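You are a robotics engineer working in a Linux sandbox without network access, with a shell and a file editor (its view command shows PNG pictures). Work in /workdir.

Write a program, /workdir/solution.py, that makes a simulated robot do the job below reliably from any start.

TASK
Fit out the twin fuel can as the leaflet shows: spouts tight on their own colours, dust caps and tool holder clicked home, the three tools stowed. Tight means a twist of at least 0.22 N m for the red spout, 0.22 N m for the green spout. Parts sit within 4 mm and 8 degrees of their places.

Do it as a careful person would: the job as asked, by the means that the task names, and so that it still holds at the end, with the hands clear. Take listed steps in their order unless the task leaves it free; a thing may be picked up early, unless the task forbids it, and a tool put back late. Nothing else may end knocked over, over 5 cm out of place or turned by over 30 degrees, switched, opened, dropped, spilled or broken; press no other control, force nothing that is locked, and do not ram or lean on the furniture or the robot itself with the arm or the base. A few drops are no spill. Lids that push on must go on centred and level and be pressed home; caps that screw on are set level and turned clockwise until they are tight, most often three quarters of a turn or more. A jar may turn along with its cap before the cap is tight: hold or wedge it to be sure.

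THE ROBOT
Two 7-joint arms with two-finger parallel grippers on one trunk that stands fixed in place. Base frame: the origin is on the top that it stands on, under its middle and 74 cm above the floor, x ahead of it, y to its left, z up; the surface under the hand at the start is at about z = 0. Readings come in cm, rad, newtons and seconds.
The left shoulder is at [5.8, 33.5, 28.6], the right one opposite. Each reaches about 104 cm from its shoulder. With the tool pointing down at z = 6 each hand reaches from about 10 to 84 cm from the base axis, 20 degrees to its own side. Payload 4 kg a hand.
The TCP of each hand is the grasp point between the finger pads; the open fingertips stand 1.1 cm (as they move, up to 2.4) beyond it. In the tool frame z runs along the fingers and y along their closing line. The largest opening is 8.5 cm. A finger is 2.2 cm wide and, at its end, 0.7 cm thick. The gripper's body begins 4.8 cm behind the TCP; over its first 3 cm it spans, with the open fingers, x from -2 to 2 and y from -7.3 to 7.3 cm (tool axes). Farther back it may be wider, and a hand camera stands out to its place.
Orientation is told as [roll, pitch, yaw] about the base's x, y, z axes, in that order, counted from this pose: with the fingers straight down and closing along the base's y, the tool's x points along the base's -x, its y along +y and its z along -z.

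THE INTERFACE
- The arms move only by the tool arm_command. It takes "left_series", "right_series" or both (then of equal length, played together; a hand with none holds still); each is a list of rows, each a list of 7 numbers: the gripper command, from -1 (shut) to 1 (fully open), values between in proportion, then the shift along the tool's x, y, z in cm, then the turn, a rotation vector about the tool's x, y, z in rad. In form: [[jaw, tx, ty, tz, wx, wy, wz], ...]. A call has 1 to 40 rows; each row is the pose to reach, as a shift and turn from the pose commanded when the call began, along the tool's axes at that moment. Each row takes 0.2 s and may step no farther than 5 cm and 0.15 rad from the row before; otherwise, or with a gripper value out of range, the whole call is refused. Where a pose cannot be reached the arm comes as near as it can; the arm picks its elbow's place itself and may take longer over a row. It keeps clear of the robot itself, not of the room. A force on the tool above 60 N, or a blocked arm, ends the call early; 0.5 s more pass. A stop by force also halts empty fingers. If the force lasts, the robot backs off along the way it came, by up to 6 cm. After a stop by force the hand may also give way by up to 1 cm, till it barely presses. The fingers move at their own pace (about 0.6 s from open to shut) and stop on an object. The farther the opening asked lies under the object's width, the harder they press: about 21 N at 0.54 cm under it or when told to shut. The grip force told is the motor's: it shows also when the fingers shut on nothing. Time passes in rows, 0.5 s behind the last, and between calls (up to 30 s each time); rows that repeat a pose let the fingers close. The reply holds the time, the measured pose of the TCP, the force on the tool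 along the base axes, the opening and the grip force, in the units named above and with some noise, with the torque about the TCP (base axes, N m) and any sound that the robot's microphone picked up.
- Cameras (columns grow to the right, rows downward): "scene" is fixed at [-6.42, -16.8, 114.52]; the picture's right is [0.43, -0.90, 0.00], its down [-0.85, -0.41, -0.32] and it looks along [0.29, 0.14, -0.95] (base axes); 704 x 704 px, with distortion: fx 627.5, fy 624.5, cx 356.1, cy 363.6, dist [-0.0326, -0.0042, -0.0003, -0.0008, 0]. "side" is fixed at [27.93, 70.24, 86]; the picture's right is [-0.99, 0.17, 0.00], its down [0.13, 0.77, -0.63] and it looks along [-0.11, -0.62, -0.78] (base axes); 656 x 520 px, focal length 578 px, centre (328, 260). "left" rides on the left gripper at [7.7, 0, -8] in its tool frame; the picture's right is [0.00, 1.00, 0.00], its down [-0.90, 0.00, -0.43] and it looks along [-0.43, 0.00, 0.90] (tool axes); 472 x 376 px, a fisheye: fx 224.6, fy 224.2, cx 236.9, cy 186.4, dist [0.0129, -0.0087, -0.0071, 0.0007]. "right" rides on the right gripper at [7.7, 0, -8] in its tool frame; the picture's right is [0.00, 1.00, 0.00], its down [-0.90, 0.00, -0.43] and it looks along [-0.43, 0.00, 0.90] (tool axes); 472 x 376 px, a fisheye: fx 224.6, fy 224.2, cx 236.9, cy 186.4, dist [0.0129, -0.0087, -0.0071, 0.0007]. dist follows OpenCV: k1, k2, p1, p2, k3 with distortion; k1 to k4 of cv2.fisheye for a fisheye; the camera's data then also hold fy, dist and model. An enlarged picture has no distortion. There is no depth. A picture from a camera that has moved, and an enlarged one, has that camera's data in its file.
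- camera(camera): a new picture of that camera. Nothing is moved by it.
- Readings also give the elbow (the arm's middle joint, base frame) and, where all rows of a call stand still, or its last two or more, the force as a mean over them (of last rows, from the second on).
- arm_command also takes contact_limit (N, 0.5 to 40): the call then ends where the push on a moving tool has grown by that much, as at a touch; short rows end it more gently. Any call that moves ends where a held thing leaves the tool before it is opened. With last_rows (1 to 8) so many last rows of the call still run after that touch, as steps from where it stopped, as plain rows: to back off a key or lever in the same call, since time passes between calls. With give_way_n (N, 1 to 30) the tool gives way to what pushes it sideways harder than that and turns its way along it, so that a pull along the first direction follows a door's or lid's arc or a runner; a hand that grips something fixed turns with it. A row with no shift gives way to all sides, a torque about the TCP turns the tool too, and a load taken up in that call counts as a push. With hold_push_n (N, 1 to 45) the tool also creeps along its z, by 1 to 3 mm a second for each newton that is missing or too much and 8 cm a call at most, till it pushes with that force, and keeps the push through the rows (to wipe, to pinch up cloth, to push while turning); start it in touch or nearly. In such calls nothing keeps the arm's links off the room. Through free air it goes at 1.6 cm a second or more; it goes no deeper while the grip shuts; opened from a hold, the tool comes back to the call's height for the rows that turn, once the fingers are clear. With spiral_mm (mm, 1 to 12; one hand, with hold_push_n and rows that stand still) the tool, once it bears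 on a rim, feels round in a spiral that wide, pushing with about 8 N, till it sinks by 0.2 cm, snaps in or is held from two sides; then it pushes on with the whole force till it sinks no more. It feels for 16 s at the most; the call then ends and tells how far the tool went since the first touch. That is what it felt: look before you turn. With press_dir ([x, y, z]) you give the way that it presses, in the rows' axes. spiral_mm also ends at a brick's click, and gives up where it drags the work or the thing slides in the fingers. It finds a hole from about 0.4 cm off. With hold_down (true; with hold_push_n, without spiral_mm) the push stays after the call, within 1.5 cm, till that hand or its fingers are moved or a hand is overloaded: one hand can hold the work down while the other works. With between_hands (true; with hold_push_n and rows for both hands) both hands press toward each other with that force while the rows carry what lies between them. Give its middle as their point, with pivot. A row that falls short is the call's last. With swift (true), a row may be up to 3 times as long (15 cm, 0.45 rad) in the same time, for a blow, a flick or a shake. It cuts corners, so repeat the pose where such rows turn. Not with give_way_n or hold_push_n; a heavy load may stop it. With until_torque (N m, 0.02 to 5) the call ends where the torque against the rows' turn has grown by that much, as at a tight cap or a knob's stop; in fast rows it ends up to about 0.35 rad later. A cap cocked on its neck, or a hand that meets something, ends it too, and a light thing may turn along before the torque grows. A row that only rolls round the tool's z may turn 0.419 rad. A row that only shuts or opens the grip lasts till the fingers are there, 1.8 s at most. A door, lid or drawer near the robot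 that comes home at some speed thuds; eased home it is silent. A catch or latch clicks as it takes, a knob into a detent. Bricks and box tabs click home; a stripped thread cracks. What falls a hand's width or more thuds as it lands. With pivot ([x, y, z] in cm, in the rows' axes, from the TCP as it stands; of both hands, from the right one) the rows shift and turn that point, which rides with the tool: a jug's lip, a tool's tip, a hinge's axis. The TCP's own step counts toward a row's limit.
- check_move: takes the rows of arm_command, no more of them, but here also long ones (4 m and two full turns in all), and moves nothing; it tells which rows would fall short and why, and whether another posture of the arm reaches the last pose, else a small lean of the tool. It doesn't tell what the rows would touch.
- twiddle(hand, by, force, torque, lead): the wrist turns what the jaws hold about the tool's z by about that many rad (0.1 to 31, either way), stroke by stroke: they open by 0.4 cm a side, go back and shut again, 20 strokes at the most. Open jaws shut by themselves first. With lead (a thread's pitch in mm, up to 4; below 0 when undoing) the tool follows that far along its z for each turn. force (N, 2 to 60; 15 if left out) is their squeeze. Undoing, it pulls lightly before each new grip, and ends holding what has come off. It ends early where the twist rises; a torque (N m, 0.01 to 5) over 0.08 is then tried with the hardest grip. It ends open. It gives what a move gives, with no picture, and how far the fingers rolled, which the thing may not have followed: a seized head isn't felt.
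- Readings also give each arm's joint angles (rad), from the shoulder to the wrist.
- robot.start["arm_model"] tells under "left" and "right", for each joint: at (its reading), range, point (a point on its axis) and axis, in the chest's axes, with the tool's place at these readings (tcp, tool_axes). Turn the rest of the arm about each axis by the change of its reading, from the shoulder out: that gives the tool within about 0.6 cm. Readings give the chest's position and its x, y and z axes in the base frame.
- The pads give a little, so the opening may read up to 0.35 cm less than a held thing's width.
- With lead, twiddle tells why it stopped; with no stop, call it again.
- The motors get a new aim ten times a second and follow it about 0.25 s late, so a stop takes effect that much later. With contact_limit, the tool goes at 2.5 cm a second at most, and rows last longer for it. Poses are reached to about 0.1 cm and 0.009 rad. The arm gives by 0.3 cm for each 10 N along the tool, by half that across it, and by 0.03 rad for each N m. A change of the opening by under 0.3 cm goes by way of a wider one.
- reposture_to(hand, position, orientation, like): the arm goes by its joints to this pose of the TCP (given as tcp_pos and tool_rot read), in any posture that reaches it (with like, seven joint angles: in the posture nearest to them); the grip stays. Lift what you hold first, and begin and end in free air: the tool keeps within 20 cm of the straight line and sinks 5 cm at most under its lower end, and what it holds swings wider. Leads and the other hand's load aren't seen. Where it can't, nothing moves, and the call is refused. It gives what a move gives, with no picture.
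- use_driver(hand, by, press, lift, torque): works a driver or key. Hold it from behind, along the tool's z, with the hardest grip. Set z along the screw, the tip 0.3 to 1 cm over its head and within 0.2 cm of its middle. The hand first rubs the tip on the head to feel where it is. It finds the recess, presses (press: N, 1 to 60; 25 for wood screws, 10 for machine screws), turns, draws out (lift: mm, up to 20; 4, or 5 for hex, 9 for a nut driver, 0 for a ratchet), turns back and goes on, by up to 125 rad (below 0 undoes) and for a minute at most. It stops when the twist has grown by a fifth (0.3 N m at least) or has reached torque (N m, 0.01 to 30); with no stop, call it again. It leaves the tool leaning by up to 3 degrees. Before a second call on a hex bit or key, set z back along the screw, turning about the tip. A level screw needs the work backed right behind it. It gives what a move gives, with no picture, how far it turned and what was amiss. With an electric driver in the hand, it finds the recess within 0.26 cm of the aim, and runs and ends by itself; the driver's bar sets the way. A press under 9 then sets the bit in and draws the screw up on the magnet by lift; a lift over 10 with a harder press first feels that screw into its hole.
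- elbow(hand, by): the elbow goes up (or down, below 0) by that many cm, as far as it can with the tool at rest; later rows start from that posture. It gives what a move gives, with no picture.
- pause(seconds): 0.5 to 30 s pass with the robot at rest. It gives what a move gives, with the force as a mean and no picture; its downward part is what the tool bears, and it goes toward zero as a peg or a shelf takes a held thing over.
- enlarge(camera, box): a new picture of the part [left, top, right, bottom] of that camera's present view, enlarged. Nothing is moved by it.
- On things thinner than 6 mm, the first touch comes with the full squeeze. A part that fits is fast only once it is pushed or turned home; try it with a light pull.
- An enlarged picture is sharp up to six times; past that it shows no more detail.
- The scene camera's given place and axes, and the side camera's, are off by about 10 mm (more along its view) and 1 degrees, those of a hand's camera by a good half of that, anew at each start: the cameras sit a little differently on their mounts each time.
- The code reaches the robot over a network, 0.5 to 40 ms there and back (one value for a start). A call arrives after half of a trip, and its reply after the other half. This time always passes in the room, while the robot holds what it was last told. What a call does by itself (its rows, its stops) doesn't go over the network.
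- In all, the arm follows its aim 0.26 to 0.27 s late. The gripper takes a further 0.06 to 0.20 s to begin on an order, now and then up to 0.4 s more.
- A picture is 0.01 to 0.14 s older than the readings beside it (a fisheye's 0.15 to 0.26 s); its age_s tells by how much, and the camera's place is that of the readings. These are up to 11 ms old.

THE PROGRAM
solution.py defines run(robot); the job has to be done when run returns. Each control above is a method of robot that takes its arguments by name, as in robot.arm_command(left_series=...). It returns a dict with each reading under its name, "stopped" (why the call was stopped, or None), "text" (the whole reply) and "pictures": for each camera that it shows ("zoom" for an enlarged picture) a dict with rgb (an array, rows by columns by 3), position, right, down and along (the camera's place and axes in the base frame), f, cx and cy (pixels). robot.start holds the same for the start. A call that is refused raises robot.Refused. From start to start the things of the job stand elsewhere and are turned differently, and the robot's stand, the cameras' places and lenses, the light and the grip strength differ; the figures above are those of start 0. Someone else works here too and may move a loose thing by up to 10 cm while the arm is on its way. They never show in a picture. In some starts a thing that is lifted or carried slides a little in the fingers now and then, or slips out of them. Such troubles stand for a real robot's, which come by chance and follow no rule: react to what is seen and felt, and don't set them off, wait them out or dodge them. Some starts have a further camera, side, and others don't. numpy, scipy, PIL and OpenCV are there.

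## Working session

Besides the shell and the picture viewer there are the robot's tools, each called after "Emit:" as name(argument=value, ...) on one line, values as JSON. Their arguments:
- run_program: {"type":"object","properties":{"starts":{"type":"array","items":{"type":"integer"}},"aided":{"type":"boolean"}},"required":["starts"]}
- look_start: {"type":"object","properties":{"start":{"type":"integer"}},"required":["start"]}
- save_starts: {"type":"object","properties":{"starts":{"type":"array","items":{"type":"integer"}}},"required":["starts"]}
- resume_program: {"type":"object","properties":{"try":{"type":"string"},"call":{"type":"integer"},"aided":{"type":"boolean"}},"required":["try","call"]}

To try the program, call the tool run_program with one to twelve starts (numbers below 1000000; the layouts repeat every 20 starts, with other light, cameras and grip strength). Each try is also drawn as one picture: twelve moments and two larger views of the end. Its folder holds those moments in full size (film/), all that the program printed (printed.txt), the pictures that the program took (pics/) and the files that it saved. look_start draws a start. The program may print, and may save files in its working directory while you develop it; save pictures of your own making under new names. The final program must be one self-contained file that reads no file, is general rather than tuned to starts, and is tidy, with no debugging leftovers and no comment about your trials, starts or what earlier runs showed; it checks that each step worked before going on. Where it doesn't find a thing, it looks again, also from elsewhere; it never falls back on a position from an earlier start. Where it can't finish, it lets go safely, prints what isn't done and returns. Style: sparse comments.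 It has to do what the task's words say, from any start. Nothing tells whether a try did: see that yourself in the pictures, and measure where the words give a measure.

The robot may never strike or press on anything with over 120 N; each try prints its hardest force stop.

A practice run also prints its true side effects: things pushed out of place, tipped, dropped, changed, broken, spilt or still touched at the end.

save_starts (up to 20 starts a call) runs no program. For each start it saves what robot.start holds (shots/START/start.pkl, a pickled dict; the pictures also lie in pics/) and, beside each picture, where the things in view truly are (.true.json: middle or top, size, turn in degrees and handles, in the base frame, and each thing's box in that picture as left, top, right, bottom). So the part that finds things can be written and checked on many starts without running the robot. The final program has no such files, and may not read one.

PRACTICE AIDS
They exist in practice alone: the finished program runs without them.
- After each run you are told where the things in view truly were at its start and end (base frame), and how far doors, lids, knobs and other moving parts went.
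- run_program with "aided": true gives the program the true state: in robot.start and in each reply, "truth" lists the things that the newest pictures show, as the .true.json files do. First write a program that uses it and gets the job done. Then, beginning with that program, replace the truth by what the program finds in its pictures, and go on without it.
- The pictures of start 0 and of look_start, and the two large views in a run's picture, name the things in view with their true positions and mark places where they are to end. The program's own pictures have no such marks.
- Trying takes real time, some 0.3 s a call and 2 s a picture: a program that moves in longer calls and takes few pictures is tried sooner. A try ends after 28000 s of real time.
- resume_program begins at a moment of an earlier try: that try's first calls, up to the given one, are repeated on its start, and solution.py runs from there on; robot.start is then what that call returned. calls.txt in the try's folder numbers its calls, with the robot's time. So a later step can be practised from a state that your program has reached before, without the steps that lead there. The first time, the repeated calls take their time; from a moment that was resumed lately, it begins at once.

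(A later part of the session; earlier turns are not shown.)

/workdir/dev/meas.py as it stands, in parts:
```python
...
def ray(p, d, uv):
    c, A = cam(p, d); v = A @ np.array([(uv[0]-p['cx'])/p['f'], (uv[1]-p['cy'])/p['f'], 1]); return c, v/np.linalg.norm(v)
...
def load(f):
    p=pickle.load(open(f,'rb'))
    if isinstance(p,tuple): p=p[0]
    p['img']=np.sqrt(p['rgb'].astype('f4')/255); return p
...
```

```bash
mkdir -p /workdir/src && cd /workdir/src && cat > 10_geometry.py <<'E'
"""Fits out the twin fuel can in the leaflet's order: sealing rings, strainers,
spouts, dust caps, tool holder, tools. Lengths are in cm, poses are 4 x 4."""
import itertools

import cv2
import numpy as np
from scipy.ndimage import gaussian_filter1d
from scipy.spatial.transform import Rotation

DOWN = np.diag([-1.0, 1.0, -1.0, 1.0])
inv = np.linalg.inv
norm = np.linalg.norm


class Trouble(Exception):
    """A step did not go as planned."""


class Slipped(Trouble):
    """The thing is no longer in the fingers."""


# ---------------------------------------------------------------- geometry

def shift(x=0.0, y=0.0, z=0.0):
    x, y, z = np.broadcast_arrays(x, y, z)
    pose = np.tile(np.eye(4), x.shape + (1, 1))
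    pose[..., :3, 3] = np.stack([x, y, z], -1)
    return pose


def turn(axis, angle):
    angle = np.asarray(angle, float)
    i, j = {"x": (1, 2), "y": (2, 0), "z": (0, 1)}[axis]
    pose = np.tile(np.eye(4), angle.shape + (1, 1))
    pose[..., i, i] = pose[..., j, j] = np.cos(angle)
    pose[..., j, i] = np.sin(angle)
    pose[..., i, j] = -np.sin(angle)
    return pose


def motion(vector):
    """Pose from a shift and a rotation vector, six numbers."""
    vector = np.asarray(vector, float)
    pose = shift(vector[..., 0], vector[..., 1], vector[..., 2])
    rotation = Rotation.from_rotvec(vector[..., 3:].reshape(-1, 3)).as_matrix()
    pose[..., :3, :3] = rotation.reshape(vector.shape[:-1] + (3, 3))
    return pose


def vector_of(pose):
    return np.r_[pose[:3, 3], Rotation.from_matrix(pose[:3, :3]).as_rotvec()]


def carry(pose, points):
    """Points (n, 3) through one pose or a stack of poses."""
    return points @ np.swapaxes(pose[..., :3, :3], -1, -2) + pose[..., None, :3, 3]


def angle_between(a, b):
    return np.arccos(np.clip(np.dot(a, b) / norm(a) / norm(b), -1, 1))


def tilt_of(pose):
    return np.arccos(np.clip(pose[2, 2], -1, 1))


def wrap(angle):
    return (angle + np.pi) % (2 * np.pi) - np.pi


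def ring_of(count):
    return np.arange(count) * 2 * np.pi / count


def grid(*axes):
    return np.stack(np.meshgrid(*axes, indexing="ij"), -1).reshape(-1, len(axes))


def span(reach, step):
    count = int(round(reach / step))
    return np.arange(-count, count + 1) * step


def aligned(pose, goal):
    """The goal's place and z axis, reached from pose by the least turn."""
    axis = np.cross(pose[:3, 2], goal[:3, 2])
    angle = angle_between(pose[:3, 2], goal[:3, 2])
    result = motion(np.r_[0, 0, 0, axis / max(norm(axis), 1e-9) * angle]) @ pose
    result[:3, 3] = goal[:3, 3]
    return result


def block(x, y, z, radius=0.0):
    """A solid: centre, half sizes and the radius of its upright corners."""
    low, high = np.array([x, y, z], float).T
    return np.r_[(low + high) / 2, (high - low) / 2 - [radius, radius, 0], radius]


def post(radius, z, x=0.0, y=0.0):
    return block((x - radius, x + radius), (y - radius, y + radius), z, radius)


def solid_distance(solids, points):
    """Signed distance from points (..., 3) to the nearest of the solids."""
    best = np.full(points.shape[:-1], np.inf)
    for solid in solids:
        x, y, z = np.moveaxis(np.abs(points - solid[:3]) - solid[3:6], -1, 0)
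        flat = np.hypot(np.maximum(x, 0), np.maximum(y, 0)) + np.minimum(np.maximum(x, y), 0)
        flat -= solid[6]
        outside = np.hypot(np.maximum(flat, 0), np.maximum(z, 0))
        best = np.minimum(best, outside + np.minimum(np.maximum(flat, z), 0))
    return best


E
cat > 20_shapes.py <<'E'
# ---------------------------------------------------------------- shapes

def circle(radius, z, x=0.0, y=0.0, step=0.22):
    """An edge is a list of rows: a point and the edge's direction there."""
    a = ring_of(max(16, int(2 * np.pi * radius / step)))
    return np.c_[x + radius * np.cos(a), y + radius * np.sin(a), z + 0 * a,
                 -np.sin(a), np.cos(a), 0 * a]


def line(start, end, step=0.22):
    start, along = np.array(start, float), np.subtract(end, start)
    count = max(2, int(norm(along) / step))
    share = (np.arange(count)[:, None] + 0.5) / count
    return np.c_[start + share * along, np.tile(along / norm(along), (count, 1))]


def polyline(corners, step=0.22):
    return np.vstack([line(a, b, step) for a, b in zip(corners, corners[1:])])


def rectangle(x, y, z, step=0.22):
    return polyline([(x[i], y[j], z) for i, j in ((0, 0), (1, 0), (1, 1), (0, 1), (0, 0))], step)


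def flanks(low, high, eye, step=0.22):
    """Outline of a cone about z, given by two (radius, z), as seen from eye."""
    (r0, z0), (r1, z1) = low, high
    cosine = (r0 + (r1 - r0) / (z1 - z0) * (eye[2] - z0)) / max(np.hypot(*eye[:2]), 1e-6)
    if abs(cosine) > 0.9:
        return np.zeros((0, 6))
    sides = np.arctan2(eye[1], eye[0]) + np.array([1, -1]) * np.arccos(cosine)
    return np.vstack([line((r0 * np.cos(a), r0 * np.sin(a), z0),
                           (r1 * np.cos(a), r1 * np.sin(a), z1), step) for a in sides])


class Shape:
    """Solids for keeping clear of a thing, edges for finding it in pictures."""

    def __init__(self, solids, edges=(), cones=(), body=None, round_=False):
        self.solids = np.array(solids)
        self.fixed_edges = np.vstack([np.zeros((0, 6)), *edges])
        self.cones = cones
        self.body = body
        self.round = round_
        reach = self.solids[:, 3:6] + np.outer(self.solids[:, 6], [1, 1, 0])
        self.low = (self.solids[:, :3] - reach).min(0)
        self.high = (self.solids[:, :3] + reach).max(0)
        self.middle = (self.low + self.high) / 2
        self.corners = grid(*zip(self.low, self.high))

    def edges(self, eye):
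        rows = [self.fixed_edges]
        for low, high, *mount in self.cones:
            pose = mount[0] if mount else np.eye(4)
            local = flanks(low, high, carry(inv(pose), eye[None])[0])
            rows.append(np.c_[carry(pose, local[:, :3]), local[:, 3:] @ pose[:3, :3].T])
        return np.vstack(rows)

    def contains(self, points):
        if self.body:
            return self.body(points)
        return solid_distance(self.solids, points) < -0.015

    def balls(self):
        """Balls (x, y, z, radius) that cover the solids."""
        balls = []
        for solid in self.solids:
            half = solid[3:6] + [solid[6], solid[6], 0]
            radius = np.clip(half.min(), 0.6, 1.6)
            inner = np.maximum(half - radius, 0)
            axes = [np.linspace(-h, h, int(np.ceil(1.5 * h / radius)) + 1) for h in inner]
            centres = grid(*axes) + solid[:3]
            centres = centres[solid_distance([solid], centres) < 0.1 - 0.6 * min(radius, half.min())]
            balls.append(np.c_[centres, np.full(len(centres), 1.1 * radius)])
        return np.vstack(balls)


def lathe(profile, circles, solids, bore=0.0, skip=()):
    """A turned part from its outer profile of (radius, z)."""
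    radii, heights = np.array(profile, float).T

    def body(points):
        radius = np.hypot(points[..., 0], points[..., 1])
        outer = np.interp(points[..., 2], heights, radii, left=0, right=0)
        return (radius < outer - 0.015) & (radius > bore + 0.015)

    cones = [(a, b) for a, b in zip(profile, profile[1:]) if b[1] - a[1] > 0.5 and a not in skip]
    return Shape(solids, [circle(*c) for c in circles], cones, body, True)


NECK_X = {"red": -9.2, "green": 9.2}
FLANGE_TOP, NECK_TOP, RAIL_TOP = 16.7, 19.2, 15.2
HOLDER_SEAT = shift(0, -9.6, 8.5)
HOLDER_TOP = 9.8


def can_shape():
    solids = [block((-13.3, 1.7), (-6.7, 6.7), (0, 16), 1.2),
              block((4.7, 13.3), (-6.7, 6.7), (0, 16), 1.2),
              block((-3.3, 4.85), (-6.93, 5), (1, 15.1)),
              block((-4.8, 4.2), (1.1, 3.1), (15, 21.6), 0.9),
              block((-1.5, 1.5), (-7.93, -7.58), (8.5, 14.2)),
              block((-1.0, 1.0), (-7.93, -7.58), (8.5, RAIL_TOP)),
              block((-2.2, 2.2), (-8.6, -6.9), (7.75, 8.5))]
    bodies = [block((-13.1, 1.5), (-6.5, 6.5), (0, 15.8), 1.2),
              block((4.9, 13.1), (-6.5, 6.5), (0, 15.8), 1.2), *solids[2:]]
    edges = [polyline([(-1.5, -7.93, 8.5), (-1.5, -7.93, 14.2), (-1.03, -7.93, RAIL_TOP),
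                       (1.03, -7.93, RAIL_TOP), (1.5, -7.93, 14.2), (1.5, -7.93, 8.5)]),
             line((-1, -7.6, RAIL_TOP), (1, -7.6, RAIL_TOP)),
             line((-3.2, -6.93, 15.1), (4.7, -6.93, 15.1))]
    cones, bores = [], []
    for x in NECK_X.values():
        neck = [post(2.75, (16, FLANGE_TOP), x), post(1.87, (16, NECK_TOP), x)]
        solids += neck
        bodies += neck
        bores.append(post(1.6, (16, NECK_TOP + 1), x))
        edges += [circle(r, z, x) for r, z in
                  ((1.6, NECK_TOP), (1.85, NECK_TOP), (2.75, FLANGE_TOP), (2.75, 16))]
        cones.append(((1.95, 17.4), (1.95, 18.8), shift(x)))

    def body(points):
        return (solid_distance(bodies, points) < -0.015) & (solid_distance(bores, points) > 0.015)

    return Shape(solids, edges, cones, body)


def holder_shape():
    top = HOLDER_TOP
    solids = [block((-6, 6), (-1.59, 1.59), (0, top))]
    edges = [rectangle((-6, 6), (-1.59, 1.59), top), rectangle((-6, 6), (-1.59, 1.59), 0, 0.4),
             rectangle((-2.74, 2.74), (-1.17, 1.17), top),
             circle(0.75, top, -4.5), circle(1.13, top, 4.5)]
    for side in (-1, 1):
        solids.append(block(sorted((side, 2 * side)), (1.5, 2.48), (0, 6.93)))
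        edges += [line((6 * side, y, 0), (6 * side, y, top), 0.3) for y in (-1.59, 1.59)]
        edges += [line((x * side, 2.48, 0), (x * side, 2.48, 6.93), 0.4) for x in (0.97, 2.0)]
        edges.append(polyline([(2 * side, 1.6, 6.93), (2 * side, 2.48, 6.93), (side, 2.48, 6.93)]))
    return Shape(solids, edges)


def wedge_shape():
    heights, halves = (0, 8, 11), (0.14, 1.07, 1.07)
    edges = [polyline([(x, side * y, z) for y, z in zip(halves, heights)])
             for x in (-2.59, 2.59) for side in (-1, 1)]
    edges += [rectangle((-2.59, 2.59), (-y, y), z) for y, z in ((0.14, 0), (1.07, 11))]

    def body(points):
        half = np.interp(points[..., 2], heights, halves, left=0, right=0)
        return (np.abs(points[..., 0]) < 2.57) & (np.abs(points[..., 1]) < half - 0.015)

    return Shape([block((-2.6, 2.6), (-0.6, 0.6), (0, 4)),
                  block((-2.6, 2.6), (-1.1, 1.1), (4, 11))], edges, body=body)


SPANNER_HEAD = 15.05


def spanner_shape():
    across = shift(z=SPANNER_HEAD) @ turn("y", np.pi / 2)
    edges = [polyline([(0.35, 0, 2.1), (0.4, 0, 1.3), (0.3, 0, 0), (-0.3, 0, 0),
                       (-0.4, 0, 1.3), (-0.35, 0, 2.1)], 0.12)]
    for radius, x in ((1.02, -3.4), (1.02, -1.0), (0.87, 0.7), (0.87, 2.45)):
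        rim = circle(radius, x)
        edges.append(np.c_[carry(across, rim[:, :3]), rim[:, 3:] @ across[:3, :3].T])
    cones = [((0.35, 2.1), (0.35, 14.2)), ((1.02, -3.4), (1.02, -1.0), across),
             ((0.87, 0.7), (0.87, 2.45), across)]

    def body(points):
        x, y, z = np.moveaxis(points, -1, 0)
        socket = np.interp(x, (-3.4, -1.0, -0.9, 0.6, 0.7, 2.45),
                           (1.0, 1.0, 0.8, 0.8, 0.85, 0.85), left=0, right=0)
        shaft = (np.hypot(x, y) < 0.33) & (z > 2.1) & (z < SPANNER_HEAD)
        return shaft | (np.hypot(y, z - SPANNER_HEAD) < socket)

    return Shape([post(0.4, (0, 14)), block((-3.4, 2.45), (-1.1, 1.1), (14, 16.1))],
                 edges, cones, body)


def tray_shape(x, y, height, rests):
    """A tray of half sizes x and y; its y runs away from the robot."""
    solids = [block((-x, x), (-y, y), (0, 0.4)), *rests]
    for side in (-1, 1):
        solids.append(block((-x, x), sorted((side * y, side * (y - 0.5))), (0, height)))
        solids.append(block(sorted((side * x, side * (x - 0.5))), (-y, y), (0, height)))
    edges = [line((1.5 - x, side * y, height), (x - 1.5, side * y, height), 0.8) for side in (-1, 1)]
    edges += [line((side * x, 1.5 - y, height), (side * x, y - 1.5, height), 0.8) for side in (-1, 1)]
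    return Shape(solids, edges)


CAN = can_shape()
HOLDER = holder_shape()
WEDGE = wedge_shape()
SPANNER = spanner_shape()
RING = lathe([(2.6, 0), (2.6, 0.6)], [(r, z) for r in (2.08, 2.595) for z in (0.02, 0.58)],
             [post(2.6, (0, 0.6))], bore=2.08)
STRAINER = lathe([(1.25, 0), (1.4, 2.84), (1.9, 2.85), (1.9, 3.57)],
                 [(1.9, 2.85), (1.9, 3.56), (1.337, 3.6)],
                 [post(1.4, (0, 2.85)), post(1.9, (2.85, 3.6))], skip=[(1.25, 0)])
SPOUT = lathe([(2.45, 0), (2.45, 3.05), (1.05, 4.92), (0.95, 8.15), (1.25, 8.16), (1.25, 8.45),
               (0.85, 8.46), (0.85, 9.85), (0.7, 10)],
              [(2.45, 0), (2.44, 3.07), (1.25, 8.16), (1.25, 8.45), (0.85, 9.85), (0.55, 10)],
              [post(2.5, (0, 3.6)), post(1.7, (3.6, 4.6)), post(1.25, (4.6, 10))])
CAP = lathe([(1.25, 0), (1.25, 2), (1.05, 2.2)], [(1.25, 0), (1.25, 2), (1.05, 2.2)],
            [post(1.25, (0, 2.2))])
CRAYON = lathe([(0.79, 0), (0.79, 10.1), (0.5, 10.5)], [(0.79, 0), (0.5, 10.5)],
               [post(0.8, (0, 10.5))])
BLUE_TRAY = tray_shape(10, 14.5, 1.2, [
    block((x - 2.9, x + 2.9), (y - 0.25, y + 0.25), (0, 1.2))
    for x in (-4.2, 4.2) for y in (-10.05, -7.75)])
TOOL_TRAY = tray_shape(12.3, 14.5, 1.6, [
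    block((-8.6, -4.6), (-1.4, -0.8), (0, 1.2)),
    *(block((-1.05, 1.45), (y - 0.35, y + 0.35), (0, 2)) for y in (-10.05, -4.35)),
    *(block((4, 9.2), (y - 0.3, y + 0.3), (0, 1.4)) for y in (-10.15, -4.3))])


class Thing:
    def __init__(self, name, shape, colour=None):
        self.name, self.shape, self.colour = name, shape, colour
        self.pose = None
        self.fitted = False

    def middle(self):
        return carry(self.pose, self.shape.middle[None])[0]


E
```

```text
(no output)
```

```bash
cd /workdir; cat > /tmp/f5.py <<'E'
import sys; sys.path.insert(0,'/workdir/dev')
from meas import *
a=load('/workdir/runs/005_start7/a.pkl'); c=load('/workdir/runs/005_start7/c.pkl')
dl=np.array([-0.28,-0.1116,1.33,0.0043,0.0011,-0.003])
print(a['position'],a['along'])
cv2.imwrite('/tmp/v.png',cv2.resize(a['rgb'][::-1,::-1,::-1][272:,:200],None,fx=3,fy=3))
for u,v in((77,399),(77,415),(52,398),(10,398),(30,440)):
    o,r=ray(a,dl,(471-u,471-v)); print([ (o+r*(y-o[1])/r[1]).round(1) for y in (-60,-70,-80)])
import json
from base import project
ims=[]
for s in (7,10,2):
  d=pickle.load(open(f'/workdir/shots/{s}/start.pkl','rb'))
  ims.append(cv2.resize(d['pictures']['side']['rgb'][...,::-1],(656,520)))
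cv2.imwrite('/tmp/v2.png',np.hstack(ims))
E
python3 /tmp/f5.py
```

```text
[35.02 32.49 42.65] [ 0.003 -1.     0.001]
[array([ 63.2, -60. ,  30. ]), array([ 66.3, -70. ,  28.7]), array([ 69.5, -80. ,  27.3])]
[array([ 63.2, -60. ,  27.1]), array([ 66.3, -70. ,  25.5]), array([ 69.5, -80. ,  23.8])]
[array([ 67.8, -60. ,  30.2]), array([ 71.4, -70. ,  28.8]), array([ 75. , -80. ,  27.5])]
[array([ 75.4, -60. ,  30.2]), array([ 79.8, -70. ,  28.8]), array([ 84.3, -80. ,  27.5])]
[array([ 71.7, -60. ,  22.6]), array([ 75.8, -70. ,  20.4]), array([ 79.8, -80. ,  18.2])]
```

View /tmp/v2.png

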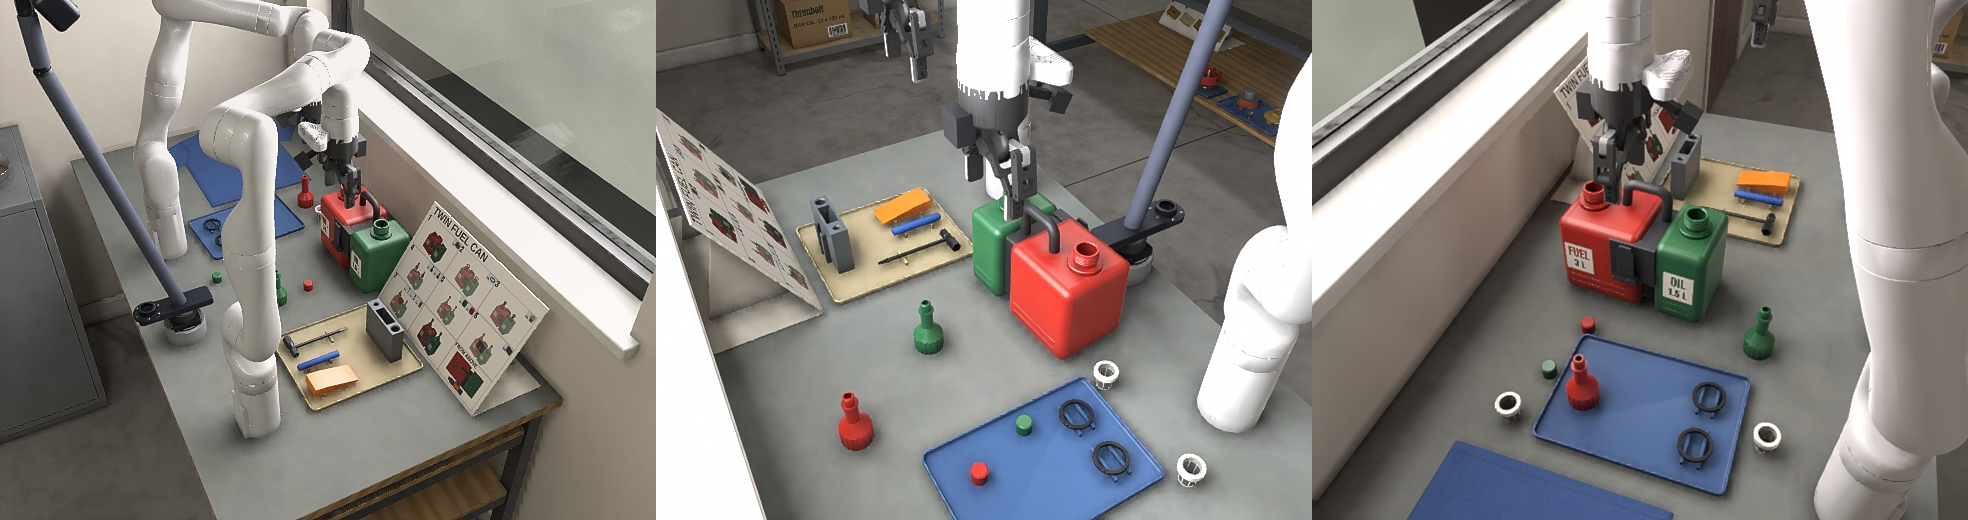

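```bash
cd /workdir; ls -la . src dev runs; cat src/10_geometry.py
```

```text
.:
total 40
drwxr-xr-x  8 agent agent 4096 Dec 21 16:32 .
drwxr-xr-x 22 root  root  4096 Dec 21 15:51 ..
drwxr-xr-x  2 agent agent 4096 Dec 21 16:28 dev
drwxr-xr-x  2 agent agent 4096 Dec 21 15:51 pics
drwxr-xr-x 10 agent agent 4096 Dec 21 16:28 runs
drwxr-xr-x 22 agent agent 4096 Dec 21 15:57 shots
-rw-r--r--  1 agent agent 7005 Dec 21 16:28 solution.py
drwxr-xr-x  2 agent agent 4096 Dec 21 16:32 src
drwxr-xr-x  3 agent agent 4096 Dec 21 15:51 start0

dev:
total 32
drwxr-xr-x 2 agent agent 4096 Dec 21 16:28 .
drwxr-xr-x 8 agent agent 4096 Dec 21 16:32 ..
-rw-r--r-- 1 agent agent 4350 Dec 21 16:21 base.py
-rw-r--r-- 1 agent agent 1262 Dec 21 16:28 ik.py
-rw-r--r-- 1 agent agent 4809 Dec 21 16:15 meas.py
-rw-r--r-- 1 agent agent  426 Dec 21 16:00 mont.py

runs:
total 40
drwxr-xr-x 10 agent agent 4096 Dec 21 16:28 .
drwxr-xr-x  8 agent agent 4096 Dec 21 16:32 ..
drwxr-xr-x  4 agent agent 4096 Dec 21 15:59 002_start0
drwxr-xr-x  4 agent agent 4096 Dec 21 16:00 003_start0
drwxr-xr-x  4 agent agent 4096 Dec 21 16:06 004_start7
drwxr-xr-x  4 agent agent 4096 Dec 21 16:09 005_start7
drwxr-xr-x  3 agent agent 4096 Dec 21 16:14 006_start7
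drwxr-xr-x  4 agent agent 4096 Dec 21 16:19 007_start17
drwxr-xr-x  4 agent agent 4096 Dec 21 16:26 008_start7
drwxr-xr-x  4 agent agent 4096 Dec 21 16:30 009_start7

src:
total 24
drwxr-xr-x 2 agent agent  4096 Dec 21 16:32 .
drwxr-xr-x 8 agent agent  4096 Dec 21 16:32 ..
-rw-r--r-- 1 agent agent  3477 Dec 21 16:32 10_geometry.py
-rw-r--r-- 1 agent agent 10139 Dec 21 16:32 20_shapes.py
"""Fits out the twin fuel can in the leaflet's order: sealing rings, strainers,
spouts, dust caps, tool holder, tools. Lengths are in cm, poses are 4 x 4."""
import itertools

import cv2
import numpy as np
from scipy.ndimage import gaussian_filter1d
from scipy.spatial.transform import Rotation

DOWN = np.diag([-1.0, 1.0, -1.0, 1.0])
inv = np.linalg.inv
norm = np.linalg.norm


class Trouble(Exception):
    """A step did not go as planned."""


class Slipped(Trouble):
    """The thing is no longer in the fingers."""


# ---------------------------------------------------------------- geometry

def shift(x=0.0, y=0.0, z=0.0):
    x, y, z = np.broadcast_arrays(x, y, z)
    pose = np.tile(np.eye(4), x.shape + (1, 1))
    pose[..., :3, 3] = np.stack([x, y, z], -1)
    return pose


def turn(axis, angle):
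    angle = np.asarray(angle, float)
    i, j = {"x": (1, 2), "y": (2, 0), "z": (0, 1)}[axis]
    pose = np.tile(np.eye(4), angle.shape + (1, 1))
    pose[..., i, i] = pose[..., j, j] = np.cos(angle)
    pose[..., j, i] = np.sin(angle)
    pose[..., i, j] = -np.sin(angle)
    return pose


def motion(vector):
    """Pose from a shift and a rotation vector, six numbers."""
    vector = np.asarray(vector, float)
    pose = shift(vector[..., 0], vector[..., 1], vector[..., 2])
    rotation = Rotation.from_rotvec(vector[..., 3:].reshape(-1, 3)).as_matrix()
    pose[..., :3, :3] = rotation.reshape(vector.shape[:-1] + (3, 3))
    return pose


def vector_of(pose):
    return np.r_[pose[:3, 3], Rotation.from_matrix(pose[:3, :3]).as_rotvec()]


def carry(pose, points):
    """Points (n, 3) through one pose or a stack of poses."""
    return points @ np.swapaxes(pose[..., :3, :3], -1, -2) + pose[..., None, :3, 3]


def angle_between(a, b):
    return np.arccos(np.clip(np.dot(a, b) / norm(a) / norm(b), -1, 1))


def tilt_of(pose):
    return np.arccos(np.clip(pose[2, 2], -1, 1))


def wrap(angle):
    return (angle + np.pi) % (2 * np.pi) - np.pi


def ring_of(count):
    return np.arange(count) * 2 * np.pi / count


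def grid(*axes):
    return np.stack(np.meshgrid(*axes, indexing="ij"), -1).reshape(-1, len(axes))


def span(reach, step):
    count = int(round(reach / step))
    return np.arange(-count, count + 1) * step


def aligned(pose, goal):
    """The goal's place and z axis, reached from pose by the least turn."""
    axis = np.cross(pose[:3, 2], goal[:3, 2])
    angle = angle_between(pose[:3, 2], goal[:3, 2])
    result = motion(np.r_[0, 0, 0, axis / max(norm(axis), 1e-9) * angle]) @ pose
    result[:3, 3] = goal[:3, 3]
    return result


def block(x, y, z, radius=0.0):
    """A solid: centre, half sizes and the radius of its upright corners."""
    low, high = np.array([x, y, z], float).T
    return np.r_[(low + high) / 2, (high - low) / 2 - [radius, radius, 0], radius]


def post(radius, z, x=0.0, y=0.0):
    return block((x - radius, x + radius), (y - radius, y + radius), z, radius)


def solid_distance(solids, points):
    """Signed distance from points (..., 3) to the nearest of the solids."""
    best = np.full(points.shape[:-1], np.inf)
    for solid in solids:
        x, y, z = np.moveaxis(np.abs(points - solid[:3]) - solid[3:6], -1, 0)
        flat = np.hypot(np.maximum(x, 0), np.maximum(y, 0)) + np.minimum(np.maximum(x, y), 0)
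        flat -= solid[6]
        outside = np.hypot(np.maximum(flat, 0), np.maximum(z, 0))
        best = np.minimum(best, outside + np.minimum(np.maximum(flat, z), 0))
    return best
```

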